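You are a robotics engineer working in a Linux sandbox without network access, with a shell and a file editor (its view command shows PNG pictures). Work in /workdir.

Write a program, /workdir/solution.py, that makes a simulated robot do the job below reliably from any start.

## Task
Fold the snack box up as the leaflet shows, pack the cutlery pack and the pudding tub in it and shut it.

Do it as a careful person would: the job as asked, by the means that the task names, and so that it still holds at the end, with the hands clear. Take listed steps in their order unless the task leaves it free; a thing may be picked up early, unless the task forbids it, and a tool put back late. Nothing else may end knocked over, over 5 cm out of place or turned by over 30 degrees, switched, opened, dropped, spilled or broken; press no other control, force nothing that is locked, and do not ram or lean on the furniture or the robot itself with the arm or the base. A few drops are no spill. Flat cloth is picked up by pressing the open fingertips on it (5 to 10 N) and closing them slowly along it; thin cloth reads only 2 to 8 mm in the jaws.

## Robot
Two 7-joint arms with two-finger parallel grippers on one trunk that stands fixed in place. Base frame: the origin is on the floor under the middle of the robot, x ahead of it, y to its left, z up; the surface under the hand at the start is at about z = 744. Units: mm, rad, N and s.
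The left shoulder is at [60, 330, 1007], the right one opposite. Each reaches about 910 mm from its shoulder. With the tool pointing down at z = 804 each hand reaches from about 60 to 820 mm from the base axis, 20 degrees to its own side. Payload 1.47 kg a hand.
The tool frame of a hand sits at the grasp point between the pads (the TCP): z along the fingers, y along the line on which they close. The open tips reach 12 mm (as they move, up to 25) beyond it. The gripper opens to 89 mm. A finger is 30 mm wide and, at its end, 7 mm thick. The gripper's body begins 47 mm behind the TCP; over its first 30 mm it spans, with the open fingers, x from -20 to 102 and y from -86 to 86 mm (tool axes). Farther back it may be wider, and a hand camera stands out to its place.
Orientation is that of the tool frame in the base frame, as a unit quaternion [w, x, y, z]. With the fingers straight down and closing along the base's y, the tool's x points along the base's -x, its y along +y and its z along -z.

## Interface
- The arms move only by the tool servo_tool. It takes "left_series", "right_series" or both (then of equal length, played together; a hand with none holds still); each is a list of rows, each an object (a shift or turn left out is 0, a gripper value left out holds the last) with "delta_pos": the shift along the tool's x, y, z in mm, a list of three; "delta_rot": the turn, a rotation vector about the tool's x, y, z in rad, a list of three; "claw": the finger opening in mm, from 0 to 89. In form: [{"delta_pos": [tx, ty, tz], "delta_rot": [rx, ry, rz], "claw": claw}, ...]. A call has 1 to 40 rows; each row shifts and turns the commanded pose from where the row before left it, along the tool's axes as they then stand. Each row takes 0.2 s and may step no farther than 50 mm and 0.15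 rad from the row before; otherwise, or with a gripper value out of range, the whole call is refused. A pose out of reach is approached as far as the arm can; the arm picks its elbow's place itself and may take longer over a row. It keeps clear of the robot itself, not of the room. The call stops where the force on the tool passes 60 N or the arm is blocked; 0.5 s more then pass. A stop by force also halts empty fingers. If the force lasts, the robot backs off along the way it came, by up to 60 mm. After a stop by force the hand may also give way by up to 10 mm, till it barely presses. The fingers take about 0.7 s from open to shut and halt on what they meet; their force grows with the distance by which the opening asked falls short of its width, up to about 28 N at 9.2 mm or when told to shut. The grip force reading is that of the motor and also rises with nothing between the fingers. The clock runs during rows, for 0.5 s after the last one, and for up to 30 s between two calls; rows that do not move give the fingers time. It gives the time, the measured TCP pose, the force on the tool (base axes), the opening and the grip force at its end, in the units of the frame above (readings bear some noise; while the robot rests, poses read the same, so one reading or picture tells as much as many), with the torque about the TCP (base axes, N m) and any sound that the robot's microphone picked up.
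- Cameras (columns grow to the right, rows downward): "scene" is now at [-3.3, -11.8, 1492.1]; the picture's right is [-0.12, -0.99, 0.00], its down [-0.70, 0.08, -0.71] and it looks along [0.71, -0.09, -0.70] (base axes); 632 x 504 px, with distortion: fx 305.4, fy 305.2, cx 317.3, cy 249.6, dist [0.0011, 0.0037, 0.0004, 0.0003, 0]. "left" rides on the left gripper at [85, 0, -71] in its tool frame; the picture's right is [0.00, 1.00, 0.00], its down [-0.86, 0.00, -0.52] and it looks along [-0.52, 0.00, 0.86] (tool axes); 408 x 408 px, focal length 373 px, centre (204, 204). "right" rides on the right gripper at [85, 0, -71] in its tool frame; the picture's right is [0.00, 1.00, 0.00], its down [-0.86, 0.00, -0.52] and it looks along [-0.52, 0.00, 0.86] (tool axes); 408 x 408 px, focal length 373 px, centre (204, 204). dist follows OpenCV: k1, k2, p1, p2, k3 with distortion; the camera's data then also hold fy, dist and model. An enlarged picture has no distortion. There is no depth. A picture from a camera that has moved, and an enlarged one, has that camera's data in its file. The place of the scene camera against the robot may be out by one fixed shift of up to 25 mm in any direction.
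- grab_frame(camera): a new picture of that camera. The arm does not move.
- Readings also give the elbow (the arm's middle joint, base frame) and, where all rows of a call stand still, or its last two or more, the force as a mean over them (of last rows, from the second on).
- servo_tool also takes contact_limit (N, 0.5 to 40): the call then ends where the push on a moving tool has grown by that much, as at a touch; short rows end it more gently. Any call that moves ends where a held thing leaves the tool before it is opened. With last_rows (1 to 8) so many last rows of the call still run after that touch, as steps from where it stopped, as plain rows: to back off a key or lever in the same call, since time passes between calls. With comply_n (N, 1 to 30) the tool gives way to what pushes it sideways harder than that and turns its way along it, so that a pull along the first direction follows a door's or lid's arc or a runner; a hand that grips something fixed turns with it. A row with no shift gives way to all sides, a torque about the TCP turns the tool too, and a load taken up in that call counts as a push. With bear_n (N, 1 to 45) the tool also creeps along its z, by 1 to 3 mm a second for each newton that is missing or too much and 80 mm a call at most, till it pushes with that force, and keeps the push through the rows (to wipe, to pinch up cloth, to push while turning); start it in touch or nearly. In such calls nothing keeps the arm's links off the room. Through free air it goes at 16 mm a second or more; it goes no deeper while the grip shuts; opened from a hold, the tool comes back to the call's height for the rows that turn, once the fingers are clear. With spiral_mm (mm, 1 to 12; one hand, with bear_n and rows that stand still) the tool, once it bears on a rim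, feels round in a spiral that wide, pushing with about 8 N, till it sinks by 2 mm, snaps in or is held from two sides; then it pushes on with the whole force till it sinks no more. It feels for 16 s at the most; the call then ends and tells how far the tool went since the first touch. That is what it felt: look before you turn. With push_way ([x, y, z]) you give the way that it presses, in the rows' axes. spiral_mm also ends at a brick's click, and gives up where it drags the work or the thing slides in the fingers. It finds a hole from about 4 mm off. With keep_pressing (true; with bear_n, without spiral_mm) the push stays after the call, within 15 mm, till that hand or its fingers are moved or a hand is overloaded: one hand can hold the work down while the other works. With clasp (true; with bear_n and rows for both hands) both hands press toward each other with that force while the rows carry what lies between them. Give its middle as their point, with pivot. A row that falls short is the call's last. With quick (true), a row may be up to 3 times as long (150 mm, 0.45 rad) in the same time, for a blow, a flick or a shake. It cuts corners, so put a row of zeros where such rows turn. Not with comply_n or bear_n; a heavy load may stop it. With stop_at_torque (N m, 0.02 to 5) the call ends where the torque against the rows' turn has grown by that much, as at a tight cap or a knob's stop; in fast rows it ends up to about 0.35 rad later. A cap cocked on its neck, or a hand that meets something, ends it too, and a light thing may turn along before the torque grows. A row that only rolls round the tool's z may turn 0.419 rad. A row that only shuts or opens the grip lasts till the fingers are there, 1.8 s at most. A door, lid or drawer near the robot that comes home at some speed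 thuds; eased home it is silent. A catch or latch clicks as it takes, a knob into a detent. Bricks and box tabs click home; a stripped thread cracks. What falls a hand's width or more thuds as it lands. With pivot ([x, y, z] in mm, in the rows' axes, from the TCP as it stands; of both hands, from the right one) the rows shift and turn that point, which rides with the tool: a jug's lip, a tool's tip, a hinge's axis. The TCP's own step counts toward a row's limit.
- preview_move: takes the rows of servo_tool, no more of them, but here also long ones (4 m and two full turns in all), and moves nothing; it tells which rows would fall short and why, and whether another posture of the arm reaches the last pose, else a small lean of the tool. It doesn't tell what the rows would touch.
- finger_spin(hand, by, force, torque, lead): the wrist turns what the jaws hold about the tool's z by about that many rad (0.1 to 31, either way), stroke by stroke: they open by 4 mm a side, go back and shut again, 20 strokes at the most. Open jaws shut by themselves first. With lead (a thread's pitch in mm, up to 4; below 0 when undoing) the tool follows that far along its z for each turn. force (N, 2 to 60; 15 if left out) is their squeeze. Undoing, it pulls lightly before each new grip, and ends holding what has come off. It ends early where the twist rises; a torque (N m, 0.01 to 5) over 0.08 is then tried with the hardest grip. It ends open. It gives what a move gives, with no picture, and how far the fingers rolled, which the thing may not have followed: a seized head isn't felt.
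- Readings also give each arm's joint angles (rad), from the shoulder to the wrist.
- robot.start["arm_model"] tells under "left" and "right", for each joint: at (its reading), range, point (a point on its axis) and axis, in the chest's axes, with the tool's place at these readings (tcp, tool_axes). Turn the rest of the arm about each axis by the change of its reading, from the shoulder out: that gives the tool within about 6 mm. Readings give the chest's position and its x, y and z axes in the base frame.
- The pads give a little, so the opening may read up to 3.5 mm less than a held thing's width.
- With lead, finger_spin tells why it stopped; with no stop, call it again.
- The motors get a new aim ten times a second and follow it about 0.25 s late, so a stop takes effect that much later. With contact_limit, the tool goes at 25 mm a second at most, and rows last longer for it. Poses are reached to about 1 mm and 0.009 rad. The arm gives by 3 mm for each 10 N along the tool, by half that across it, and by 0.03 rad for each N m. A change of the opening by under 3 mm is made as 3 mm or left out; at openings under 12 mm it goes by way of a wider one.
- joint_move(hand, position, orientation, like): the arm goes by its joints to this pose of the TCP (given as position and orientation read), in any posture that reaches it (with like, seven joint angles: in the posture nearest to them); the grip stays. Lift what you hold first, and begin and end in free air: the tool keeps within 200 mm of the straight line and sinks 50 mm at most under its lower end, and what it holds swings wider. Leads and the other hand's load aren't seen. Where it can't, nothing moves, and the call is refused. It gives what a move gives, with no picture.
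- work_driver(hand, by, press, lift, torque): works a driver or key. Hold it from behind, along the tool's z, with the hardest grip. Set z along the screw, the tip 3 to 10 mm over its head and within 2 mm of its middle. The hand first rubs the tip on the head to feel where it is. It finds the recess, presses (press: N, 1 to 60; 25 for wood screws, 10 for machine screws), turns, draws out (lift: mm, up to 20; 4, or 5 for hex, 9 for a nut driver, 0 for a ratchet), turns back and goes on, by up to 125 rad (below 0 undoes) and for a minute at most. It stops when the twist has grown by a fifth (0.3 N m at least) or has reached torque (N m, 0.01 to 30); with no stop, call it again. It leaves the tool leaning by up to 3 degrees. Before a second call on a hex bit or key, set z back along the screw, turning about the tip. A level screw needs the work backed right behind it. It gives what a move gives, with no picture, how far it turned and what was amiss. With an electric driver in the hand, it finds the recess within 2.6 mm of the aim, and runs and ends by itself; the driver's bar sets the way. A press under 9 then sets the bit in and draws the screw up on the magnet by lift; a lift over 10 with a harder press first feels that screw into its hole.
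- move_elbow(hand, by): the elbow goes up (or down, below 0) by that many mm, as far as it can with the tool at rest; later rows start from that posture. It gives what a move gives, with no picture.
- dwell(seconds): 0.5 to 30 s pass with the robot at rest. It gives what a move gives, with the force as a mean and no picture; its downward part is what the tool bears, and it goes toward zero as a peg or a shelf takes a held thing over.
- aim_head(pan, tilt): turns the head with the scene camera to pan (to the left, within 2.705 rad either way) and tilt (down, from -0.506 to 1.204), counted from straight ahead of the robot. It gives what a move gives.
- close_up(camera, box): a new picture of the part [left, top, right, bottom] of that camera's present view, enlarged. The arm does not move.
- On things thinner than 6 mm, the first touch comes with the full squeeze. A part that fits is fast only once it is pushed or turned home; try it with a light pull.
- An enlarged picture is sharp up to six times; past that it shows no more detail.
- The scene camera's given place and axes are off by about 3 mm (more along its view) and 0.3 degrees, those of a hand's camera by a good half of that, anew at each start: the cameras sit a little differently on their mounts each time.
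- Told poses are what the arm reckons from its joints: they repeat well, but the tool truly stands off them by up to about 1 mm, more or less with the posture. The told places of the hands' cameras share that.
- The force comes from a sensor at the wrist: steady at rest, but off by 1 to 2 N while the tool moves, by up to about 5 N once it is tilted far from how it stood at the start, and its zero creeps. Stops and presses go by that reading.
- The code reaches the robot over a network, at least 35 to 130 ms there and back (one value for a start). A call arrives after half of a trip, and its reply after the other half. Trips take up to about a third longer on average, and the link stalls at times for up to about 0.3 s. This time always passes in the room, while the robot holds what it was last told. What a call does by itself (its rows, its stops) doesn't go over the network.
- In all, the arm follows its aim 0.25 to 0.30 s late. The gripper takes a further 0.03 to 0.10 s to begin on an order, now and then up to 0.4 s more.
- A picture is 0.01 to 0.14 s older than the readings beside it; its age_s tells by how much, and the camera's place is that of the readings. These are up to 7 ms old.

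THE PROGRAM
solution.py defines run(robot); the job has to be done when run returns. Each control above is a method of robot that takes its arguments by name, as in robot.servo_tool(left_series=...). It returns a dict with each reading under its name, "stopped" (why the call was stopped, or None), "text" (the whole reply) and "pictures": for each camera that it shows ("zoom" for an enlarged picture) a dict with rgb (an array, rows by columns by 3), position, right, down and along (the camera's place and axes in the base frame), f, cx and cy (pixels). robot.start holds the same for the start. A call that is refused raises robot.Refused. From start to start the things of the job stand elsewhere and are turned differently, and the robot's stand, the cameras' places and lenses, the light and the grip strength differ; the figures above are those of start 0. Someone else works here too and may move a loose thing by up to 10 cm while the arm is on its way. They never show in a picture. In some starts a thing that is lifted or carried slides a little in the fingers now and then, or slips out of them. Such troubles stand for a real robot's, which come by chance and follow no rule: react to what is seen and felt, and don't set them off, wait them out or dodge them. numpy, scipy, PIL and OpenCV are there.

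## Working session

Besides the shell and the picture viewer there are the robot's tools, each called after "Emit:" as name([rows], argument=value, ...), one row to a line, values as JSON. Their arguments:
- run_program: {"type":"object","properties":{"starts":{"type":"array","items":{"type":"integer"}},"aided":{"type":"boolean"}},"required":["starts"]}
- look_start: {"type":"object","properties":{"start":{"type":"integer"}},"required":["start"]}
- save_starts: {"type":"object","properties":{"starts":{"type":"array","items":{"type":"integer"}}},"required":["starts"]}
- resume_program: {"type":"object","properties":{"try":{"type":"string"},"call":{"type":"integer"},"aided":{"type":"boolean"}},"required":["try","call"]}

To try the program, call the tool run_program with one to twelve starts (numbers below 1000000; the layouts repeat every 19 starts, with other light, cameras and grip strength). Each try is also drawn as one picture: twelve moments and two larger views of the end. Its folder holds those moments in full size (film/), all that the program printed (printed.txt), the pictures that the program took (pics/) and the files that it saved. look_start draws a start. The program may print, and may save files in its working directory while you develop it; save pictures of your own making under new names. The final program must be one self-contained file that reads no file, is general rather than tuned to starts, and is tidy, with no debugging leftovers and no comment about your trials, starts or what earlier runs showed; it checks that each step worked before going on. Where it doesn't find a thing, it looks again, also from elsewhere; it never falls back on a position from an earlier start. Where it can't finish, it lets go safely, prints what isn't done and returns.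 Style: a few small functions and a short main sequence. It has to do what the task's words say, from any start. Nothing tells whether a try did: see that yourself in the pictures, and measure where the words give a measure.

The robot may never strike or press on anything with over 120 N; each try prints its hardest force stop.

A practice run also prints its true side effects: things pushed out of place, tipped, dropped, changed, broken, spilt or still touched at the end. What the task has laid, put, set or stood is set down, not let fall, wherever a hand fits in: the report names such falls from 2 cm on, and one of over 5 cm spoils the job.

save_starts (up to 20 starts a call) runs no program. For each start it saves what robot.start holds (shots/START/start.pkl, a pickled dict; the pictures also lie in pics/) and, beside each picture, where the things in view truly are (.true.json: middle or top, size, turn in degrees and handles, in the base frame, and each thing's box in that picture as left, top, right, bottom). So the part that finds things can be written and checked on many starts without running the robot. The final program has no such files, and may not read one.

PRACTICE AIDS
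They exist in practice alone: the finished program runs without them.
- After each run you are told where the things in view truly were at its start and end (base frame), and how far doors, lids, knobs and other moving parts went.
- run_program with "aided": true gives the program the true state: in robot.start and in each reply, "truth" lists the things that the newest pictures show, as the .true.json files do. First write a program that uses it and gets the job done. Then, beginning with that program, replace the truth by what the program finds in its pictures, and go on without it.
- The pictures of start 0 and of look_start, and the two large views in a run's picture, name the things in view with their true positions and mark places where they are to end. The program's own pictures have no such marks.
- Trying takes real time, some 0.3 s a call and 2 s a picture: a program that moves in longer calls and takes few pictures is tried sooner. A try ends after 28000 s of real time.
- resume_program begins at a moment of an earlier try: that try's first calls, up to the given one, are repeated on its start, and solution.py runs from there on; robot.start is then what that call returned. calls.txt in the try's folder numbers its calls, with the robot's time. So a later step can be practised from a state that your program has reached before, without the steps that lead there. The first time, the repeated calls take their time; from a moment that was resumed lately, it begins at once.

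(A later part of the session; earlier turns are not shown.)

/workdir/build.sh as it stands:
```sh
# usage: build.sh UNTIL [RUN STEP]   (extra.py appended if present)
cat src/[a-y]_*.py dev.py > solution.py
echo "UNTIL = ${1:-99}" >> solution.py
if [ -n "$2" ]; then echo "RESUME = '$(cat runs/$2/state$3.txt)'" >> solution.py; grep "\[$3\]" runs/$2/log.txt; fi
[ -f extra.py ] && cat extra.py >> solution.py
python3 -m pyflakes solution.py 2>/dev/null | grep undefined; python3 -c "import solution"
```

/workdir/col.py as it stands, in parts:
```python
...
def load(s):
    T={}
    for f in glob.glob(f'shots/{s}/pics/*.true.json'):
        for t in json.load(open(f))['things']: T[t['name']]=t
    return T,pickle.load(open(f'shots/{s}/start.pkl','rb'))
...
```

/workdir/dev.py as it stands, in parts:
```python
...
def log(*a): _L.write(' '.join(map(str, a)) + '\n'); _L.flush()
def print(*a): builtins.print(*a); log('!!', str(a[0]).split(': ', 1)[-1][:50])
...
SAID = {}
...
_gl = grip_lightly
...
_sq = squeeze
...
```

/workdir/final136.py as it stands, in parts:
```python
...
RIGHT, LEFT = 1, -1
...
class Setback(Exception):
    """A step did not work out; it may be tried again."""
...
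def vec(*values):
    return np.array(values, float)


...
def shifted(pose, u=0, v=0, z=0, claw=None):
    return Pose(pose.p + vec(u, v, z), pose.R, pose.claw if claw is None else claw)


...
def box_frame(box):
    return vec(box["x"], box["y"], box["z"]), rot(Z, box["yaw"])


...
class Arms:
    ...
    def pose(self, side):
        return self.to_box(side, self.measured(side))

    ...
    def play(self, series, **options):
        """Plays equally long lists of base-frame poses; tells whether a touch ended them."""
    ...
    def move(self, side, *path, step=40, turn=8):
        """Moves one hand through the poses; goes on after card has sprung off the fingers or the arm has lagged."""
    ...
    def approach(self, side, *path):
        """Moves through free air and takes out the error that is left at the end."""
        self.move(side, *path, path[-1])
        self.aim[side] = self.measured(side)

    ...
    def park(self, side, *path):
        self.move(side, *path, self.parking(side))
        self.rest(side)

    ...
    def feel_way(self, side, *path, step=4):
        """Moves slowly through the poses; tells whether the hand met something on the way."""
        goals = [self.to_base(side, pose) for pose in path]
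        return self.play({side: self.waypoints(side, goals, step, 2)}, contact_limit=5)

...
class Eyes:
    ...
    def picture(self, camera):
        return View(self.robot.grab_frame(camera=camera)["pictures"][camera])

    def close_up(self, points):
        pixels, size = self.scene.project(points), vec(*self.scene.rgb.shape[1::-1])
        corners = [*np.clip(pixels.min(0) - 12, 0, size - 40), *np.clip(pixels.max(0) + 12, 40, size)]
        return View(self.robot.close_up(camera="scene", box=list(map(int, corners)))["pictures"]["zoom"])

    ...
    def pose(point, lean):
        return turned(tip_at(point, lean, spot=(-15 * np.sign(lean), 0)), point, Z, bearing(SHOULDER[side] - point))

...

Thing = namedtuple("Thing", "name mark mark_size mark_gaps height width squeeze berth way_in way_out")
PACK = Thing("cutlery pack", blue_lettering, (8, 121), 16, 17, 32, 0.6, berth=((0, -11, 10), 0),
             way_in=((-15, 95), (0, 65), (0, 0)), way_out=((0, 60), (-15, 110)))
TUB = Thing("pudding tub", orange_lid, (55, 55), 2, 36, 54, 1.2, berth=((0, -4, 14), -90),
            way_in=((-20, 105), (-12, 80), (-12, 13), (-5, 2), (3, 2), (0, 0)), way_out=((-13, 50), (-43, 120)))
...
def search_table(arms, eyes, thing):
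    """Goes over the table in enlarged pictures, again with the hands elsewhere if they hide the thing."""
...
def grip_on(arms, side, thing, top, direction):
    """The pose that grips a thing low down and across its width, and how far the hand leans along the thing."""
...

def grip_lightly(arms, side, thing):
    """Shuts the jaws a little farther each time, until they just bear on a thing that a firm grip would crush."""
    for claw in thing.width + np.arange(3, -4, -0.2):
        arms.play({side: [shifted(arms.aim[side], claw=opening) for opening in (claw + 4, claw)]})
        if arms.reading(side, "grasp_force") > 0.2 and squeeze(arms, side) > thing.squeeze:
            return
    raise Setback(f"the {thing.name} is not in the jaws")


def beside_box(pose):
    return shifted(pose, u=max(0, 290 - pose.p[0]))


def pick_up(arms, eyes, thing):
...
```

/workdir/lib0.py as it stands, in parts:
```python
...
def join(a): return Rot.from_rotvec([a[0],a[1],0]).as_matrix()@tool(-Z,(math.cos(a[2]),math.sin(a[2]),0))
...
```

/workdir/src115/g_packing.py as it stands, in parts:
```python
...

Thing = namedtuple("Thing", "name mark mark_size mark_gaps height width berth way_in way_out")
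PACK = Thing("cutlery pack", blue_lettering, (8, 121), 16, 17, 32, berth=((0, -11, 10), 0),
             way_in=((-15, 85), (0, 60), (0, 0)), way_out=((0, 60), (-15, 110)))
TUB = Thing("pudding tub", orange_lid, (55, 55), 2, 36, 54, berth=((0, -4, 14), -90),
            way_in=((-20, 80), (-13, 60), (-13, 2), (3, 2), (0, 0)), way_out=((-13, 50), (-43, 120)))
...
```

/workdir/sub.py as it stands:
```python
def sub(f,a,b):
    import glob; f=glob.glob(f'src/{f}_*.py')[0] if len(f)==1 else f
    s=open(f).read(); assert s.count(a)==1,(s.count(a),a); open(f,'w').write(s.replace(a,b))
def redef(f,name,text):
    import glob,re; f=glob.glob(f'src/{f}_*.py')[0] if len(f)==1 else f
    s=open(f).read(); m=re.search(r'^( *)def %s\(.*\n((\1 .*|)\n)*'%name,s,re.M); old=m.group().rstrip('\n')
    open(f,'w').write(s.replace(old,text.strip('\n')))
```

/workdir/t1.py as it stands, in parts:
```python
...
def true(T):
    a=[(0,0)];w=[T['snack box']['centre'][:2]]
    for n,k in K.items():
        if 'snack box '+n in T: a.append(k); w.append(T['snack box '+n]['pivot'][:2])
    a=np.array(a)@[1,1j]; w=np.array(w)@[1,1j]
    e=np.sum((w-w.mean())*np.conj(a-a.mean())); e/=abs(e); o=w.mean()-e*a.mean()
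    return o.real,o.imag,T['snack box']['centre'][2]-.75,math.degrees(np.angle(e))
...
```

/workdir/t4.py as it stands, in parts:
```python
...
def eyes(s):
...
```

```bash
cd /workdir && for d in runs/118_* runs/119_* runs/120_* runs/138_* runs/139_*; do echo "== $d"; grep -v '^#\|box \|bias' $d/log.txt | cut -c1-330 | head -8; done; python3 - <<'E'
import json,glob
for f in sorted(glob.glob('shots/*/pics/*scene.true.json'))[:6]:
    d=json.load(open(f)); d=d if isinstance(d,list) else d.get('things',d)
    print([ (t['name'],t.get('size')) for t in d if 'tub' in t['name'] or 'pack' in t['name']])
E
```

```text
== runs/118_start39
  route to [ 400. -160.  -95.] 24 [70. 70.] 0
  stop#57 fold_front_wall+13 stopped in row 4 (right hand): the held thing left the tool; the commanded pose is now the
  route to [ 472. -160. -100.] 18 [131. 131.] 0
  stop#128 fold_back_wall+18 stopped in row 5 (left hand): the held thing left the tool; the commanded pose is now the 
  route to [ 508. -175. -100.] 11 [-70. -70.] 0
  back 86.2 85.8
  stop#208 pinch_wall+4 stopped in row 1 (right hand): the held thing left the tool; the commanded pose is now the
  heard#215 press_tabs_home+2 CC [5, 1]
== runs/118_start40
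  route to [ 448. -160.  -95.] 29 [70. 70.] 0
  stop#60 fold_front_wall+13 stopped in row 4 (right hand): the held thing left the tool; the commanded pose is now the
  route to [ 508. -175. -100.] 15 [131. -70.] 0
  stop#132 fold_back_wall+18 stopped in row 4 (left hand): the held thing left the tool; the commanded pose is now the 
  route to [ 508. -175. -100.] 2 [-70.  70.] 0
  back 85.8 86.2
  back 88.1 86.6
  stop#218 pinch_wall+2 stopped in row 3 (right hand): the held thing left the tool; the commanded pose is now the
== runs/118_start41
  route to [ 460. -175. -100.] 27 [70. 70.] 0
  stop#62 fold_front_wall+13 stopped in row 4 (right hand): the held thing left the tool; the commanded pose is now the
  route to [ 502. -205. -100.] 14 [131. -70.] 0
  stop#134 fold_back_wall+18 stopped in row 5 (left hand): the held thing left the tool; the commanded pose is now the 
  route to [ 502. -205. -100.] 2 [ 70. -70.] 0
  back 86.8 86.5
  heard#221 press_tabs_home+2 CC [4, 0]
  heard#249 press_tabs_home+2 CC [0, 3]
== runs/118_start42
  route to [ 436. -160. -110.] 26 [70. 70.] 0
  stop#61 fold_front_wall+13 stopped in row 4 (right hand): the held thing left the tool; the commanded pose is now the
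  route to [ 508. -205. -100.] 24 [131. -70.] 0
  stop#135 fold_back_wall+18 stopped in row 5 (left hand): the held thing left the tool; the commanded pose is now the 
  route to [ 502. -205. -100.] 3 [70. 70.] 0
  back 86.0 85.9
  back 87.5 86.6
  heard#229 press_tabs_home+2 CC [4, 0]
== runs/118_start43
  route to [ 538. -265. -100.] 30 [ 70. -70.] 0
  route to [ 538. -265. -100.] 6 [70. 70.] 0
  stop#78 fold_front_wall+13 stopped in row 4 (right hand): the held thing left the tool; the commanded pose is now the
  route to [ 544. -265.  -95.] 6 [-70.  70.] 0
  stop#152 fold_back_wall+18 stopped in row 5 (left hand): the held thing left the tool; the commanded pose is now the 
  route to [ 574. -235.  -95.] 12 [-70.  70.] 0
  back 87.1 86.5
  stop#231 pinch_wall+2 stopped in row 3 (right hand): the held thing left the tool; the commanded pose is now the
== runs/118_start45
  route to [ 472. -235.  -95.] 27 [70. 70.] 22
  stop#61 fold_front_wall+13 stopped in row 4 (right hand): the held thing left the tool; the commanded pose is now the
  route to [ 478. -340.  -95.] 28 [70. 70.] 18
  stop#153 fold_back_wall+18 stopped in row 5 (left hand): the held thing left the tool; the commanded pose is now the 
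  route to [ 478. -310. -100.] 10 [ 70. -70.] 0
  back 86.8 86.8
  heard#240 press_tabs_home+2 CC [3, 0]
  heard#268 press_tabs_home+2 CC [2, 2]
== runs/118_start51
  route to [ 430. -265. -100.] 65 [ 70. -70.] 0
  route to [ 430. -265. -100.] 14 [70. 70.] 0
  stop#82 fold_front_wall+13 stopped in row 4 (right hand): the held thing left the tool; the commanded pose is now the
  route to [ 478. -280. -100.] 14 [131. -70.] 0
  stop#155 fold_back_wall+18 stopped in row 5 (left hand): the held thing left the tool; the commanded pose is now the 
  route to [ 508. -280. -100.] 8 [-70. -70.] 0
  back 85.6 85.9
  back 87.5 86.5
== runs/118_start52
  route to [ 496. -190.  -85.] 30 [70. 70.] 0
  stop#60 fold_front_wall+13 stopped in row 4 (right hand): the held thing left the tool; the commanded pose is now the
  route to [ 550. -160.  -95.] 18 [ 70. -70.] 0
  stop#135 fold_back_wall+18 stopped in row 5 (left hand): the held thing left the tool; the commanded pose is now the 
  route to [ 556. -160. -100.] 7 [ 70. -70.] 0
  back 85.6 85.5
  back 87.1 85.9
  stop#221 pinch_wall+2 stopped in row 3 (right hand): the held thing left the tool; the commanded pose is now the
== runs/118_start57
  route to [ 508. -130. -110.] 22 [ 70. -70.] 2
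  stop#60 fold_front_wall+13 stopped in row 4 (right hand): the held thing left the tool; the commanded pose is now the
  route to [ 538. -205.  -95.] 24 [131. -70.] 2
  stop#151 fold_back_wall+18 stopped in row 4 (left hand): the held thing left the tool; the commanded pose is now the 
  route to [ 526. -220. -100.] 8 [ 70. -70.] 0
  back 86.2 86.2
  heard#238 press_tabs_home+2 CC [5, 0]
  heard#266 press_tabs_home+2 CC [0, 3]
== runs/118_start63
  route to [352. -85. -90.] 24 [ 70. -70.] 13
  stop#56 fold_front_wall+13 stopped in row 4 (right hand): the held thing left the tool; the commanded pose is now the
  route to [ 448. -190. -100.] 39 [131. -70.] 9
  stop#170 fold_back_wall+18 stopped in row 5 (left hand): the held thing left the tool; the commanded pose is now the 
  route to [ 508. -190. -100.] 16 [131. -70.] 0
  back 86.4 86.4
  stop#248 roll_down+3 stopped in row 2 (right hand): the held thing left the tool; the commanded pose is now the
  stop#251 pinch_wall+2 stopped in row 3 (right hand): the held thing left the tool; the commanded pose is now the
== runs/118_start67
!! the blank is not in view.
!! the blank is not in view.
!! the blank is not in view.
GAVE UP
== runs/119_start39
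  stop#36 griptest+12 stopped in row 1 (left hand): the held thing left the tool; the commanded pose is now the 
  heard#36 griptest+12 crack [0, 0]
cutlery pack | 31.5: 31.9/0.4N 31.9 up45 | 30.5: 30.5/0.0N CRACK 30.5 up0 | 29.5: 29.3/0.0N 29.3 up0 | 28.5: 28.3/0.0N 28.3 up0 | 27.5: 27.1/0.1N 27.1 up0 | 26.0: 26.4/0.1N 26.4 up0 | 24.0: 25.7/6.1N 25.7 up46 empty 29.3/0.1N
pudding tub | 54.5: 54.7/0.2N 54.7 up26 | 53.5: 54.0/1.3N 54.0 up44 | 52.5: 53.5/3.8N 53.5 up45 | 51.5: 53.3/4.7N 53.3 up45 | 50.5: 52.8/7.7N 52.8 up44 | 49.5: 52.3/9.2N 52.3 up44 | 47.0: 51.6/15.5N 51.6 up43 empty 52.1/0.0N
END #169 t=209
== runs/119_start42
  stop#36 griptest+12 stopped in row 1 (left hand): the held thing left the tool; the commanded pose is now the 
cutlery pack | 31.5: 31.9/0.1N 31.9 up0 | 30.5: 30.9/0.0N 30.9 up0 | 29.5: 30.0/0.7N 30.0 up46 | 28.5: 29.6/4.0N 29.6 up45 | 27.5: 29.6/6.3N 29.6 up46 | 26.0: 29.2/11.2N 29.2 up45 | 24.0: 28.8/12.2N 28.8 up43 empty 29.2/0.0N
pudding tub | 54.5: 54.8/0.3N 54.8 up0 | 53.5: 54.0/1.2N 54.0 up34 | 52.5: 53.1/1.9N 53.1 up45 | 51.5: 52.7/3.7N 52.7 up45 | 50.5: 52.5/5.4N 52.5 up28 | 49.5: 51.7/7.3N 51.7 up44 | 47.0: 49.6/8.9N 49.1 up44 empty 52.7/0.1N
END #169 t=221
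== runs/119_start52
cutlery pack | 31.5: 31.9/0.6N 31.9 up45 | 30.5: 31.3/9.6N 31.6 up45 | 29.5: 31.6/6.9N 31.6 up46 | 28.5: 31.3/9.7N 31.3 up46 | 27.5: 31.3/13.6N 31.3 up45 | 26.0: 31.3/14.9N 31.3 up46 | 24.0: 29.4/15.1N 29.4 up46 empty 29.4/0.1N
  heard#139 griptest+12 crack [0, 1]
  stop#140 griptest+14 stopped in row 1 (left hand): the held thing left the tool; the commanded pose is now the 
pudding tub | 54.5: 55.2/0.6N 55.2 up45 | 53.5: 53.9/2.5N 53.9 up45 | 52.5: 52.4/0.0N CRACK 53.6 up0 | 51.5: 51.5/0.1N 51.5 up0 | 50.5: 50.5/0.0N 50.8 up23 | 49.5: 49.9/0.1N 49.9 up44 | 47.0: 48.7/3.8N 48.7 up45 empty 52.4/0.0N
END #188 t=238
== runs/119_start63
  stop#51 griptest+14 stopped in row 3 (left hand): the held thing left the tool; the commanded pose is now the 
  heard#51 griptest+14 crack [0, 0]
cutlery pack | 31.5: 32.0/0.4N 32.0 up45 | 30.5: 30.4/13.5N 32.0 up0 | 29.5: 30.1/0.0N 30.1 up0 | 28.5: 28.8/0.0N 28.8 up0 | 27.5: 28.2/0.0N 28.2 up0 | 26.0: 25.9/0.0N 25.9 up0 | 24.0: 25.3/3.0N 25.3 up45 empty 28.8/0.0N
pudding tub | 54.5: 55.0/1.4N 55.0 up45 | 53.5: 54.7/16.6N 55.0 up45 | 52.5: 54.7/6.3N 54.7 up45 | 51.5: 54.4/9.9N 54.4 up45 | 50.5: 54.4/13.9N 54.4 up45 | 49.5: 54.1/15.4N 54.1 up44 | 47.0: 53.8/26.2N 53.8 up45 empty 52.5/0.0N
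END #199 t=236
== runs/120_start15
  heard#70 griptest+12 crack [0, 0]
cutlery pack | 26.1: 28.3/6 28.3/7 u46 | 26: 28.3/6 28.3/5 u45 | 26: 28.3/6 28.3/5 u45 | 25: 27.1/6 CRACK 27.1/7 u44 | 25: 26.9/7 26.9/7 u45 | 24: 26.4/7 26.4/7 u45 | 24: 26.4/8 26.4/7 u46 | 22: 24.7/9 24.7/9 u46 | 0: 15.6/28 15.1/28 u44 | 27.5: 27.1/0 27.1/0 u0 | 27.5: 27.1/0 27.1/0 u0 | 27.5: 27.1/0 27.1/0 u0 empty 26.4/0.0N
  heard#250 griptest+12 crack [0, 2]
pudding tub | 49.1: 52.1/10 52.1/10 u44 | 49: 52.1/10 52.1/10 u44 | 48: 51.1/11 51.1/11 u43 | 48: 51.1/11 51.1/11 u44 | 47: 50.4/12 50.4/11 u44 | 47: 50.4/10 50.4/10 u43 | 45: 49.2/14 48.7/12 u43 | 0: 39.1/24 CRACK 34.8/23 u43 | 50.5: 50.4/0 50.4/0 u0 | 50.5: 50.4/0 50.4/0 u0 empty 47.5/0.1N
END #277 t=332
== runs/120_start39
  heard#26 griptest+12 crack [0, 0]
  stop#27 griptest+14 stopped in row 2 (left hand): the held thing left the tool; the commanded pose is now the 
cutlery pack | 26.1: 26.4/12 CRACK 25.7/0 u0 | 26: 25.7/0 25.7/0 u0 | 26: 25.7/0 25.7/0 u0 | 25: 24.7/0 24.7/0 u0 | 25: 24.7/0 24.7/0 u0 | 24: 23.5/0 23.5/0 u0 | 24: 23.5/0 23.5/0 u0 | 22: 22.8/3 22.8/2 u45 | 0: 15.1/28 15.1/28 u46 | 27.5: 28.1/0 27.6/0 u0 | 27.5: 27.6/0 27.6/0 u0 | 27.5: 27.6/0 27.6/0 u0 empty 25.7/0.1N
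  heard#224 griptest+12 crack [0, 2]
pudding tub | 49.1: 52.8/12 52.8/11 u45 | 49: 52.3/12 52.3/12 u45 | 48: 52.1/14 52.1/14 u44 | 48: 52.1/15 52.1/15 u45 | 47: 51.6/15 51.6/15 u44 | 47: 51.6/15 51.6/15 u44 | 45: 49.9/16 49.9/15 u44 | 0: 45.1/28 CRACK 43.9/23 u43 | 50.5: 49.9/0 49.9/0 u0 | 50.5: 49.9/0 49.9/0 u0 empty 48.0/0.1N
END #251 t=306
== runs/120_start52
  heard#106 griptest+12 crack [1, 1]
cutlery pack | 26.1: 31.3/15 31.3/15 u45 | 26: 31.3/16 31.3/15 u46 | 26: 31.3/15 31.3/15 u45 | 25: 30.4/16 30.4/16 u45 | 25: 30.4/15 30.4/15 u45 | 24: 29.4/16 29.4/16 u45 | 24: 29.4/16 29.4/16 u45 | 22: 28.5/23 28.5/22 u46 | 0: 27.6/26 CRACK 27.3/25 u45 | 27.5: 27.9/2 27.9/1 u45 | 27.5: 27.9/0 27.9/1 u46 | 27.5: 27.9/2 27.9/2 u4
  heard#189 griptest+12 crack [0, 4]
pudding tub | 49.1: 50.8/6 50.8/6 u44 | 49: 50.8/6 50.8/6 u44 | 48: 49.6/5 CRACK 49.6/4 u44 | 48: 49.3/6 49.3/5 u45 | 47: 48.4/5 48.4/5 u44 | 47: 48.4/6 48.4/6 u44 | 45: 47.7/8 47.1/8 u45 | 0: 31.9/20 25.1/26 u43 | 50.5: 49.9/0 49.9/0 u0 | 50.5: 49.9/0 49.9/0 u0 empty 48.0/0.1N
END #266 t=342
== runs/120_start63
  heard#40 griptest+12 crack [0, 0]
  stop#41 griptest+14 stopped in row 3 (left hand): the held thing left the tool; the commanded pose is now the 
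cutlery pack | 26.1: 26.9/4 CRACK 25.9/0 u0 | 26: 25.9/0 25.9/0 u0 | 26: 25.9/0 25.9/0 u0 | 25: 25.0/0 25.0/0 u0 | 25: 25.0/0 25.0/0 u0 | 24: 24.0/0 24.0/0 u0 | 24: 24.0/0 24.0/0 u0 | 22: 22.7/2 22.7/2 u44 | 0: 15.4/28 15.4/28 u45 | 27.5: 28.2/0 28.2/0 u0 | 27.5: 28.2/0 28.2/0 u0 | 27.5: 28.2/0 28.2/0 u0 empty 25.9/0.1N
pudding tub | 49.1: 54.1/16 54.1/16 u44 | 49: 54.1/17 54.1/17 u45 | 48: 53.8/24 53.8/23 u45 | 48: 54.1/22 54.1/21 u45 | 47: 53.8/26 53.8/26 u44 | 47: 53.8/26 53.8/26 u44 | 45: 53.8/26 53.8/27 u44 | 0: 53.8/27 53.8/28 u44 | 50.5: 54.4/13 54.4/13 u45 | 50.5: 54.4/12 54.4/12 u45 empty 48.3/0.1N
END #279 t=335
== runs/138_start212
(array([  6.6,   0.7, -14.1]), -122.0) {'name': 'pudding tub', 'centre': [720.0, 110.0, 759.0], 'size': [56.0, 56.0, 36.0], 'yaw': -122.0, 'tilt': 0, 'foot_top_z': [741.0, 777.0]}
57.0 [56.8] [0.0] [0.4, 0.4, -1.7] (array([  6.7,   0.8, -14.3]), -122.0)
56.8 [56.4] [0.0] [0.4, 0.3, -1.7] 
56.6 [56.8] [0.1] [0.6, 0.1, -1.7] 
56.4 [56.4] [0.1] [0.5, 0.1, -1.8] (array([  6.7,   0.8, -14.3]), -122.0)
56.2 [56.4] [0.0] [0.4, 0.1, -1.6] 
56.0 [56.4] [0.0] [0.3, 0.1, -1.6] 
55.8 [55.1] [0.2] [0.4, 0.1, -1.6] (array([  6.7,   0.8, -14.3]), -122.0)
== runs/139_start109
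R  |56.4>56.7/0.1 u0 |56.2>55.6/0.0 u0 |56.0>55.6/0.1 u0 |55.8>55.6/0.1 u0 |55.6>55.6/0.1 u0 |55.4>55.2/0.3 u0 |55.2>54.8/0.0 u0 |55.0>54.8/0.1 u0 |54.8>54.4/0.4 u12 |54.6>54.4/0.1 u2 |54.4>54.4/0.1 u1 |54.2>54.0/0.6 u15 |54.0>54.4/0.4 u10 |53.8>54.0/1.2 u15 |53.6>54.0/0.4 u15 |53.4>54.0/1.8 u15 |53.2>54.0/0.8 u15 |53.0>54.0/2.0
END #212 t=432 calibrate+4=80 calibrate+6=80 search_table+5=80
== runs/139_start212
  stop#164 griptest+9 stopped in row 2 (left hand): the held thing left the tool; the commanded pose is now the 
R  |56.4>56.8/0.1 u0 |56.2>55.4/0.1 u0 |56.0>55.4/0.0 u0 |55.8>55.4/0.0 u0 |55.6>56.1/0.0 u0 |55.4>54.8/0.0 u0 |55.2>54.8/0.0 u0 |55.0>54.8/0.0 u0 |54.8>54.8/0.1 u0 |54.6>54.8/0.0 u0 |54.4>54.8/0.0 u0 |54.2>54.1/0.5 u0 |54.0>54.1/0.7 u14 |53.8>54.5/0.4 u2 |53.6>53.5/0.5 u16 |53.4>54.1/0.3 u6 |53.2>53.1/0.9 u13 |53.0>52.5/0.1 u0
END #171 t=380 feel_table+4=75 feel_table+5=75 feel_table+7=75
== runs/139_start218
  heard#145 squeeze+4 crack [0, 0]
  stop#148 griptest+12 stopped in row 1 (left hand): the held thing left the tool; the commanded pose is now the 
R  |56.4>56.5/0.1 u0 |56.2>56.5/0.0 u0 |56.0>56.5/0.1 u0 |55.8>55.2/0.0 u0 |55.6>55.2/0.1 u0 |55.4>55.5/0.1 u0 |55.2>55.5/0.1 u0 |55.0>54.8/0.5 u14 |54.8>54.8/0.5 u14 |54.6>54.8/0.5 u14 |54.4>54.5/1.0 u14 |54.2>54.8/0.4 u14 |54.0>54.0/1.3 u14 |53.8>54.0/0.1 u0
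END #153 t=305 feel_table+4=89 feel_table+5=89 feel_table+7=89
== runs/139_start39
  stop#159 griptest+12 stopped in row 1 (left hand): the held thing left the tool; the commanded pose is now the 
R  |56.4>55.9/0.1 u0 |56.2>55.9/0.0 u0 |56.0>55.9/0.1 u0 |55.8>55.9/0.1 u0 |55.6>55.7/0.0 u0 |55.4>55.7/0.1 u0 |55.2>54.7/0.2 u0 |55.0>54.7/0.1 u0 |54.8>55.2/0.1 u0 |54.6>54.7/1.0 u15 |54.4>54.7/0.8 u15 |54.2>54.7/0.8 u14 |54.0>54.5/1.7 u14 |53.8>54.5/2.3 u13 |53.6>54.5/2.4 u15 |53.4>54.5/2.6 u14 |53.2>53.3/1.0 u13 |53.0>53.3/0.
END #173 t=373 feel_table+4=256 feel_table+5=256 feel_table+7=256
== runs/139_start96
  stop#30 griptest+12 stopped in row 3 (left hand): the held thing left the tool; the commanded pose is now the 
R  |56.4>60.9/2.6 u0 |56.2>56.5/0.0 u0 |56.0>56.1/0.0 u0 |55.8>56.1/0.1 u0 |55.6>55.2/0.0 u0 |55.4>55.2/0.1 u0 |55.2>55.2/0.1 u0 |55.0>55.2/0.0 u0 |54.8>55.2/0.0 u0 |54.6>54.0/0.1 u0 |54.4>54.0/0.0 u0 |54.2>54.4/0.0 u0 |54.0>53.5/0.1 u0 |53.8>53.5/0.1 u0 |53.6>53.5/0.0 u0 |53.4>53.5/0.1 u0 |53.2>52.7/0.1 u0 |53.0>52.7/0.1 u0 |52
END #195 t=431 calibrate+4=266 calibrate+6=266 search_table+5=266
== runs/139_start98
R  |56.4>56.6/0.1 u0 |56.2>56.6/0.0 u0 |56.0>56.2/0.0 u0 |55.8>56.2/0.0 u0 |55.6>55.4/0.1 u0 |55.4>55.4/0.1 u0 |55.2>55.0/0.0 u0 |55.0>55.4/0.0 u0 |54.8>55.4/0.1 u0 |54.6>55.0/0.5 u15 |54.4>55.0/0.7 u0 |54.2>54.2/0.0 u0 |54.0>54.2/0.8 u15 |53.8>54.2/0.6 u16 |53.6>53.8/1.3 u15 |53.4>53.8/1.8 u15 |53.2>53.4/2.5 u15 |53.0>53.4/2.6 
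END #193 t=432 calibrate+4=85 calibrate+6=85 search_table+5=85
[('cutlery pack', [165.0, 32.0, 17.0]), ('pudding tub', [56.0, 56.0, 36.0])]
[('cutlery pack', [165.0, 32.0, 17.0]), ('pudding tub', [56.0, 56.0, 36.0])]
[('cutlery pack', [165.0, 32.0, 17.0]), ('pudding tub', [56.0, 56.0, 36.0])]
[('cutlery pack', [165.0, 32.0, 17.0]), ('pudding tub', [56.0, 56.0, 36.0])]
[('cutlery pack', [165.0, 32.0, 17.0]), ('pudding tub', [56.0, 56.0, 36.0])]
[('cutlery pack', [165.0, 32.0, 17.0]), ('pudding tub', [56.0, 56.0, 36.0])]
```

```bash
cd /workdir && python3 - <<'E'
from sub import *
sub('g','height width squeeze berth','height width berth')
sub('g','16, 17, 32, 0.6, berth','16, 17, 32, berth')
sub('g','2, 36, 54, 1.2, berth','2, 36, 54, berth')
redef('g','grip_lightly','''
def grip_lightly(arms, side, thing):
    """Shuts the jaws a little farther each time until they just bear; a millimetre more would crush the thing."""
    for margin in (16, 10):
        arms.grip(side, thing.width + margin)
    enough = [0.8, 0.6, 0.45, 0.3]
    for claw in thing.width + np.arange(2, -5, -0.2):
        arms.play({side: [shifted(arms.aim[side], claw=opening) for opening in (claw + 4, claw)]})
        force = squeeze(arms, side)
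        if force > enough[-1] and force > enough.pop(0):
            return
    raise Setback(f"the {thing.name} is not in the jaws")
''')
E
cat > extra.py <<'E'
def griptest(arms, eyes):
    arms.frame = box_frame({**eyes.box,'yaw':-95}); side=LEFT
    for thing, n in ((PACK, 2), (TUB, 4)):
        found = search_table(arms, eyes, thing); arms.park(side); o=''
        eyes.close_up(found[0]+60*vec(X,Y,-X,-Y))
        for i in range(n):
            T=arms.robot.T[thing.name]
            top=vec(*T['centre'][:2],found[0][2])+vec(*np.random.default_rng(i).normal(0,1.2,2),0); z0=T['centre'][2]
            grip, pitch = grip_on(arms, side, thing, top, T['yaw']); wide = thing.width + 32
            arms.approach(side, shifted(grip, z=100, claw=wide),shifted(grip, z=45, claw=wide)); arms.move(side, shifted(grip, claw=wide),step=8)
            SAID['sq']=[]
            try: _gl(arms, side, thing)
            except Setback: o+=' NONE'
            g=shifted(arms.pose(side),claw=arms.aim[side].claw)
            o+=' |%.1f>%.1f %s'%(g.claw,arms.pose(side).claw,','.join('%d'%round(10*x) for x in SAID['sq'][-6:]))
            arms.move(side,shifted(g,z=45),step=15); arms.move(side,shifted(g,z=45,u=40),shifted(g,z=105,v=30),shifted(g,z=45),step=20)
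            f=_sq(arms,side); eyes.picture('left'); T=arms.robot.T.get(thing.name)
            o+=' f%.1f u%s'%(f, T and round(T['centre'][2]-z0))
            arms.feel_way(side,g); arms.grip(side, wide); arms.move(side,shifted(g,z=100,claw=wide)); eyes.picture('left')
        log('R',o)
def squeeze(a, side):
    r = _sq(a, side); SAID.setdefault('sq', []).append(r); return r
STEPS=STEPS[:2]+(('g',griptest),)
E
sh build.sh; sed -n 24,31p runs/139_start96/calls.txt | cut -c1-220
```

```text
24 42.5 s servo_tool
25 44.2 s servo_tool
26 50.6 s servo_tool
27 51.7 s dwell
28 52.7 s dwell
29 53.8 s dwell
30 54.8 s servo_tool
31 55.6 s servo_tool
```

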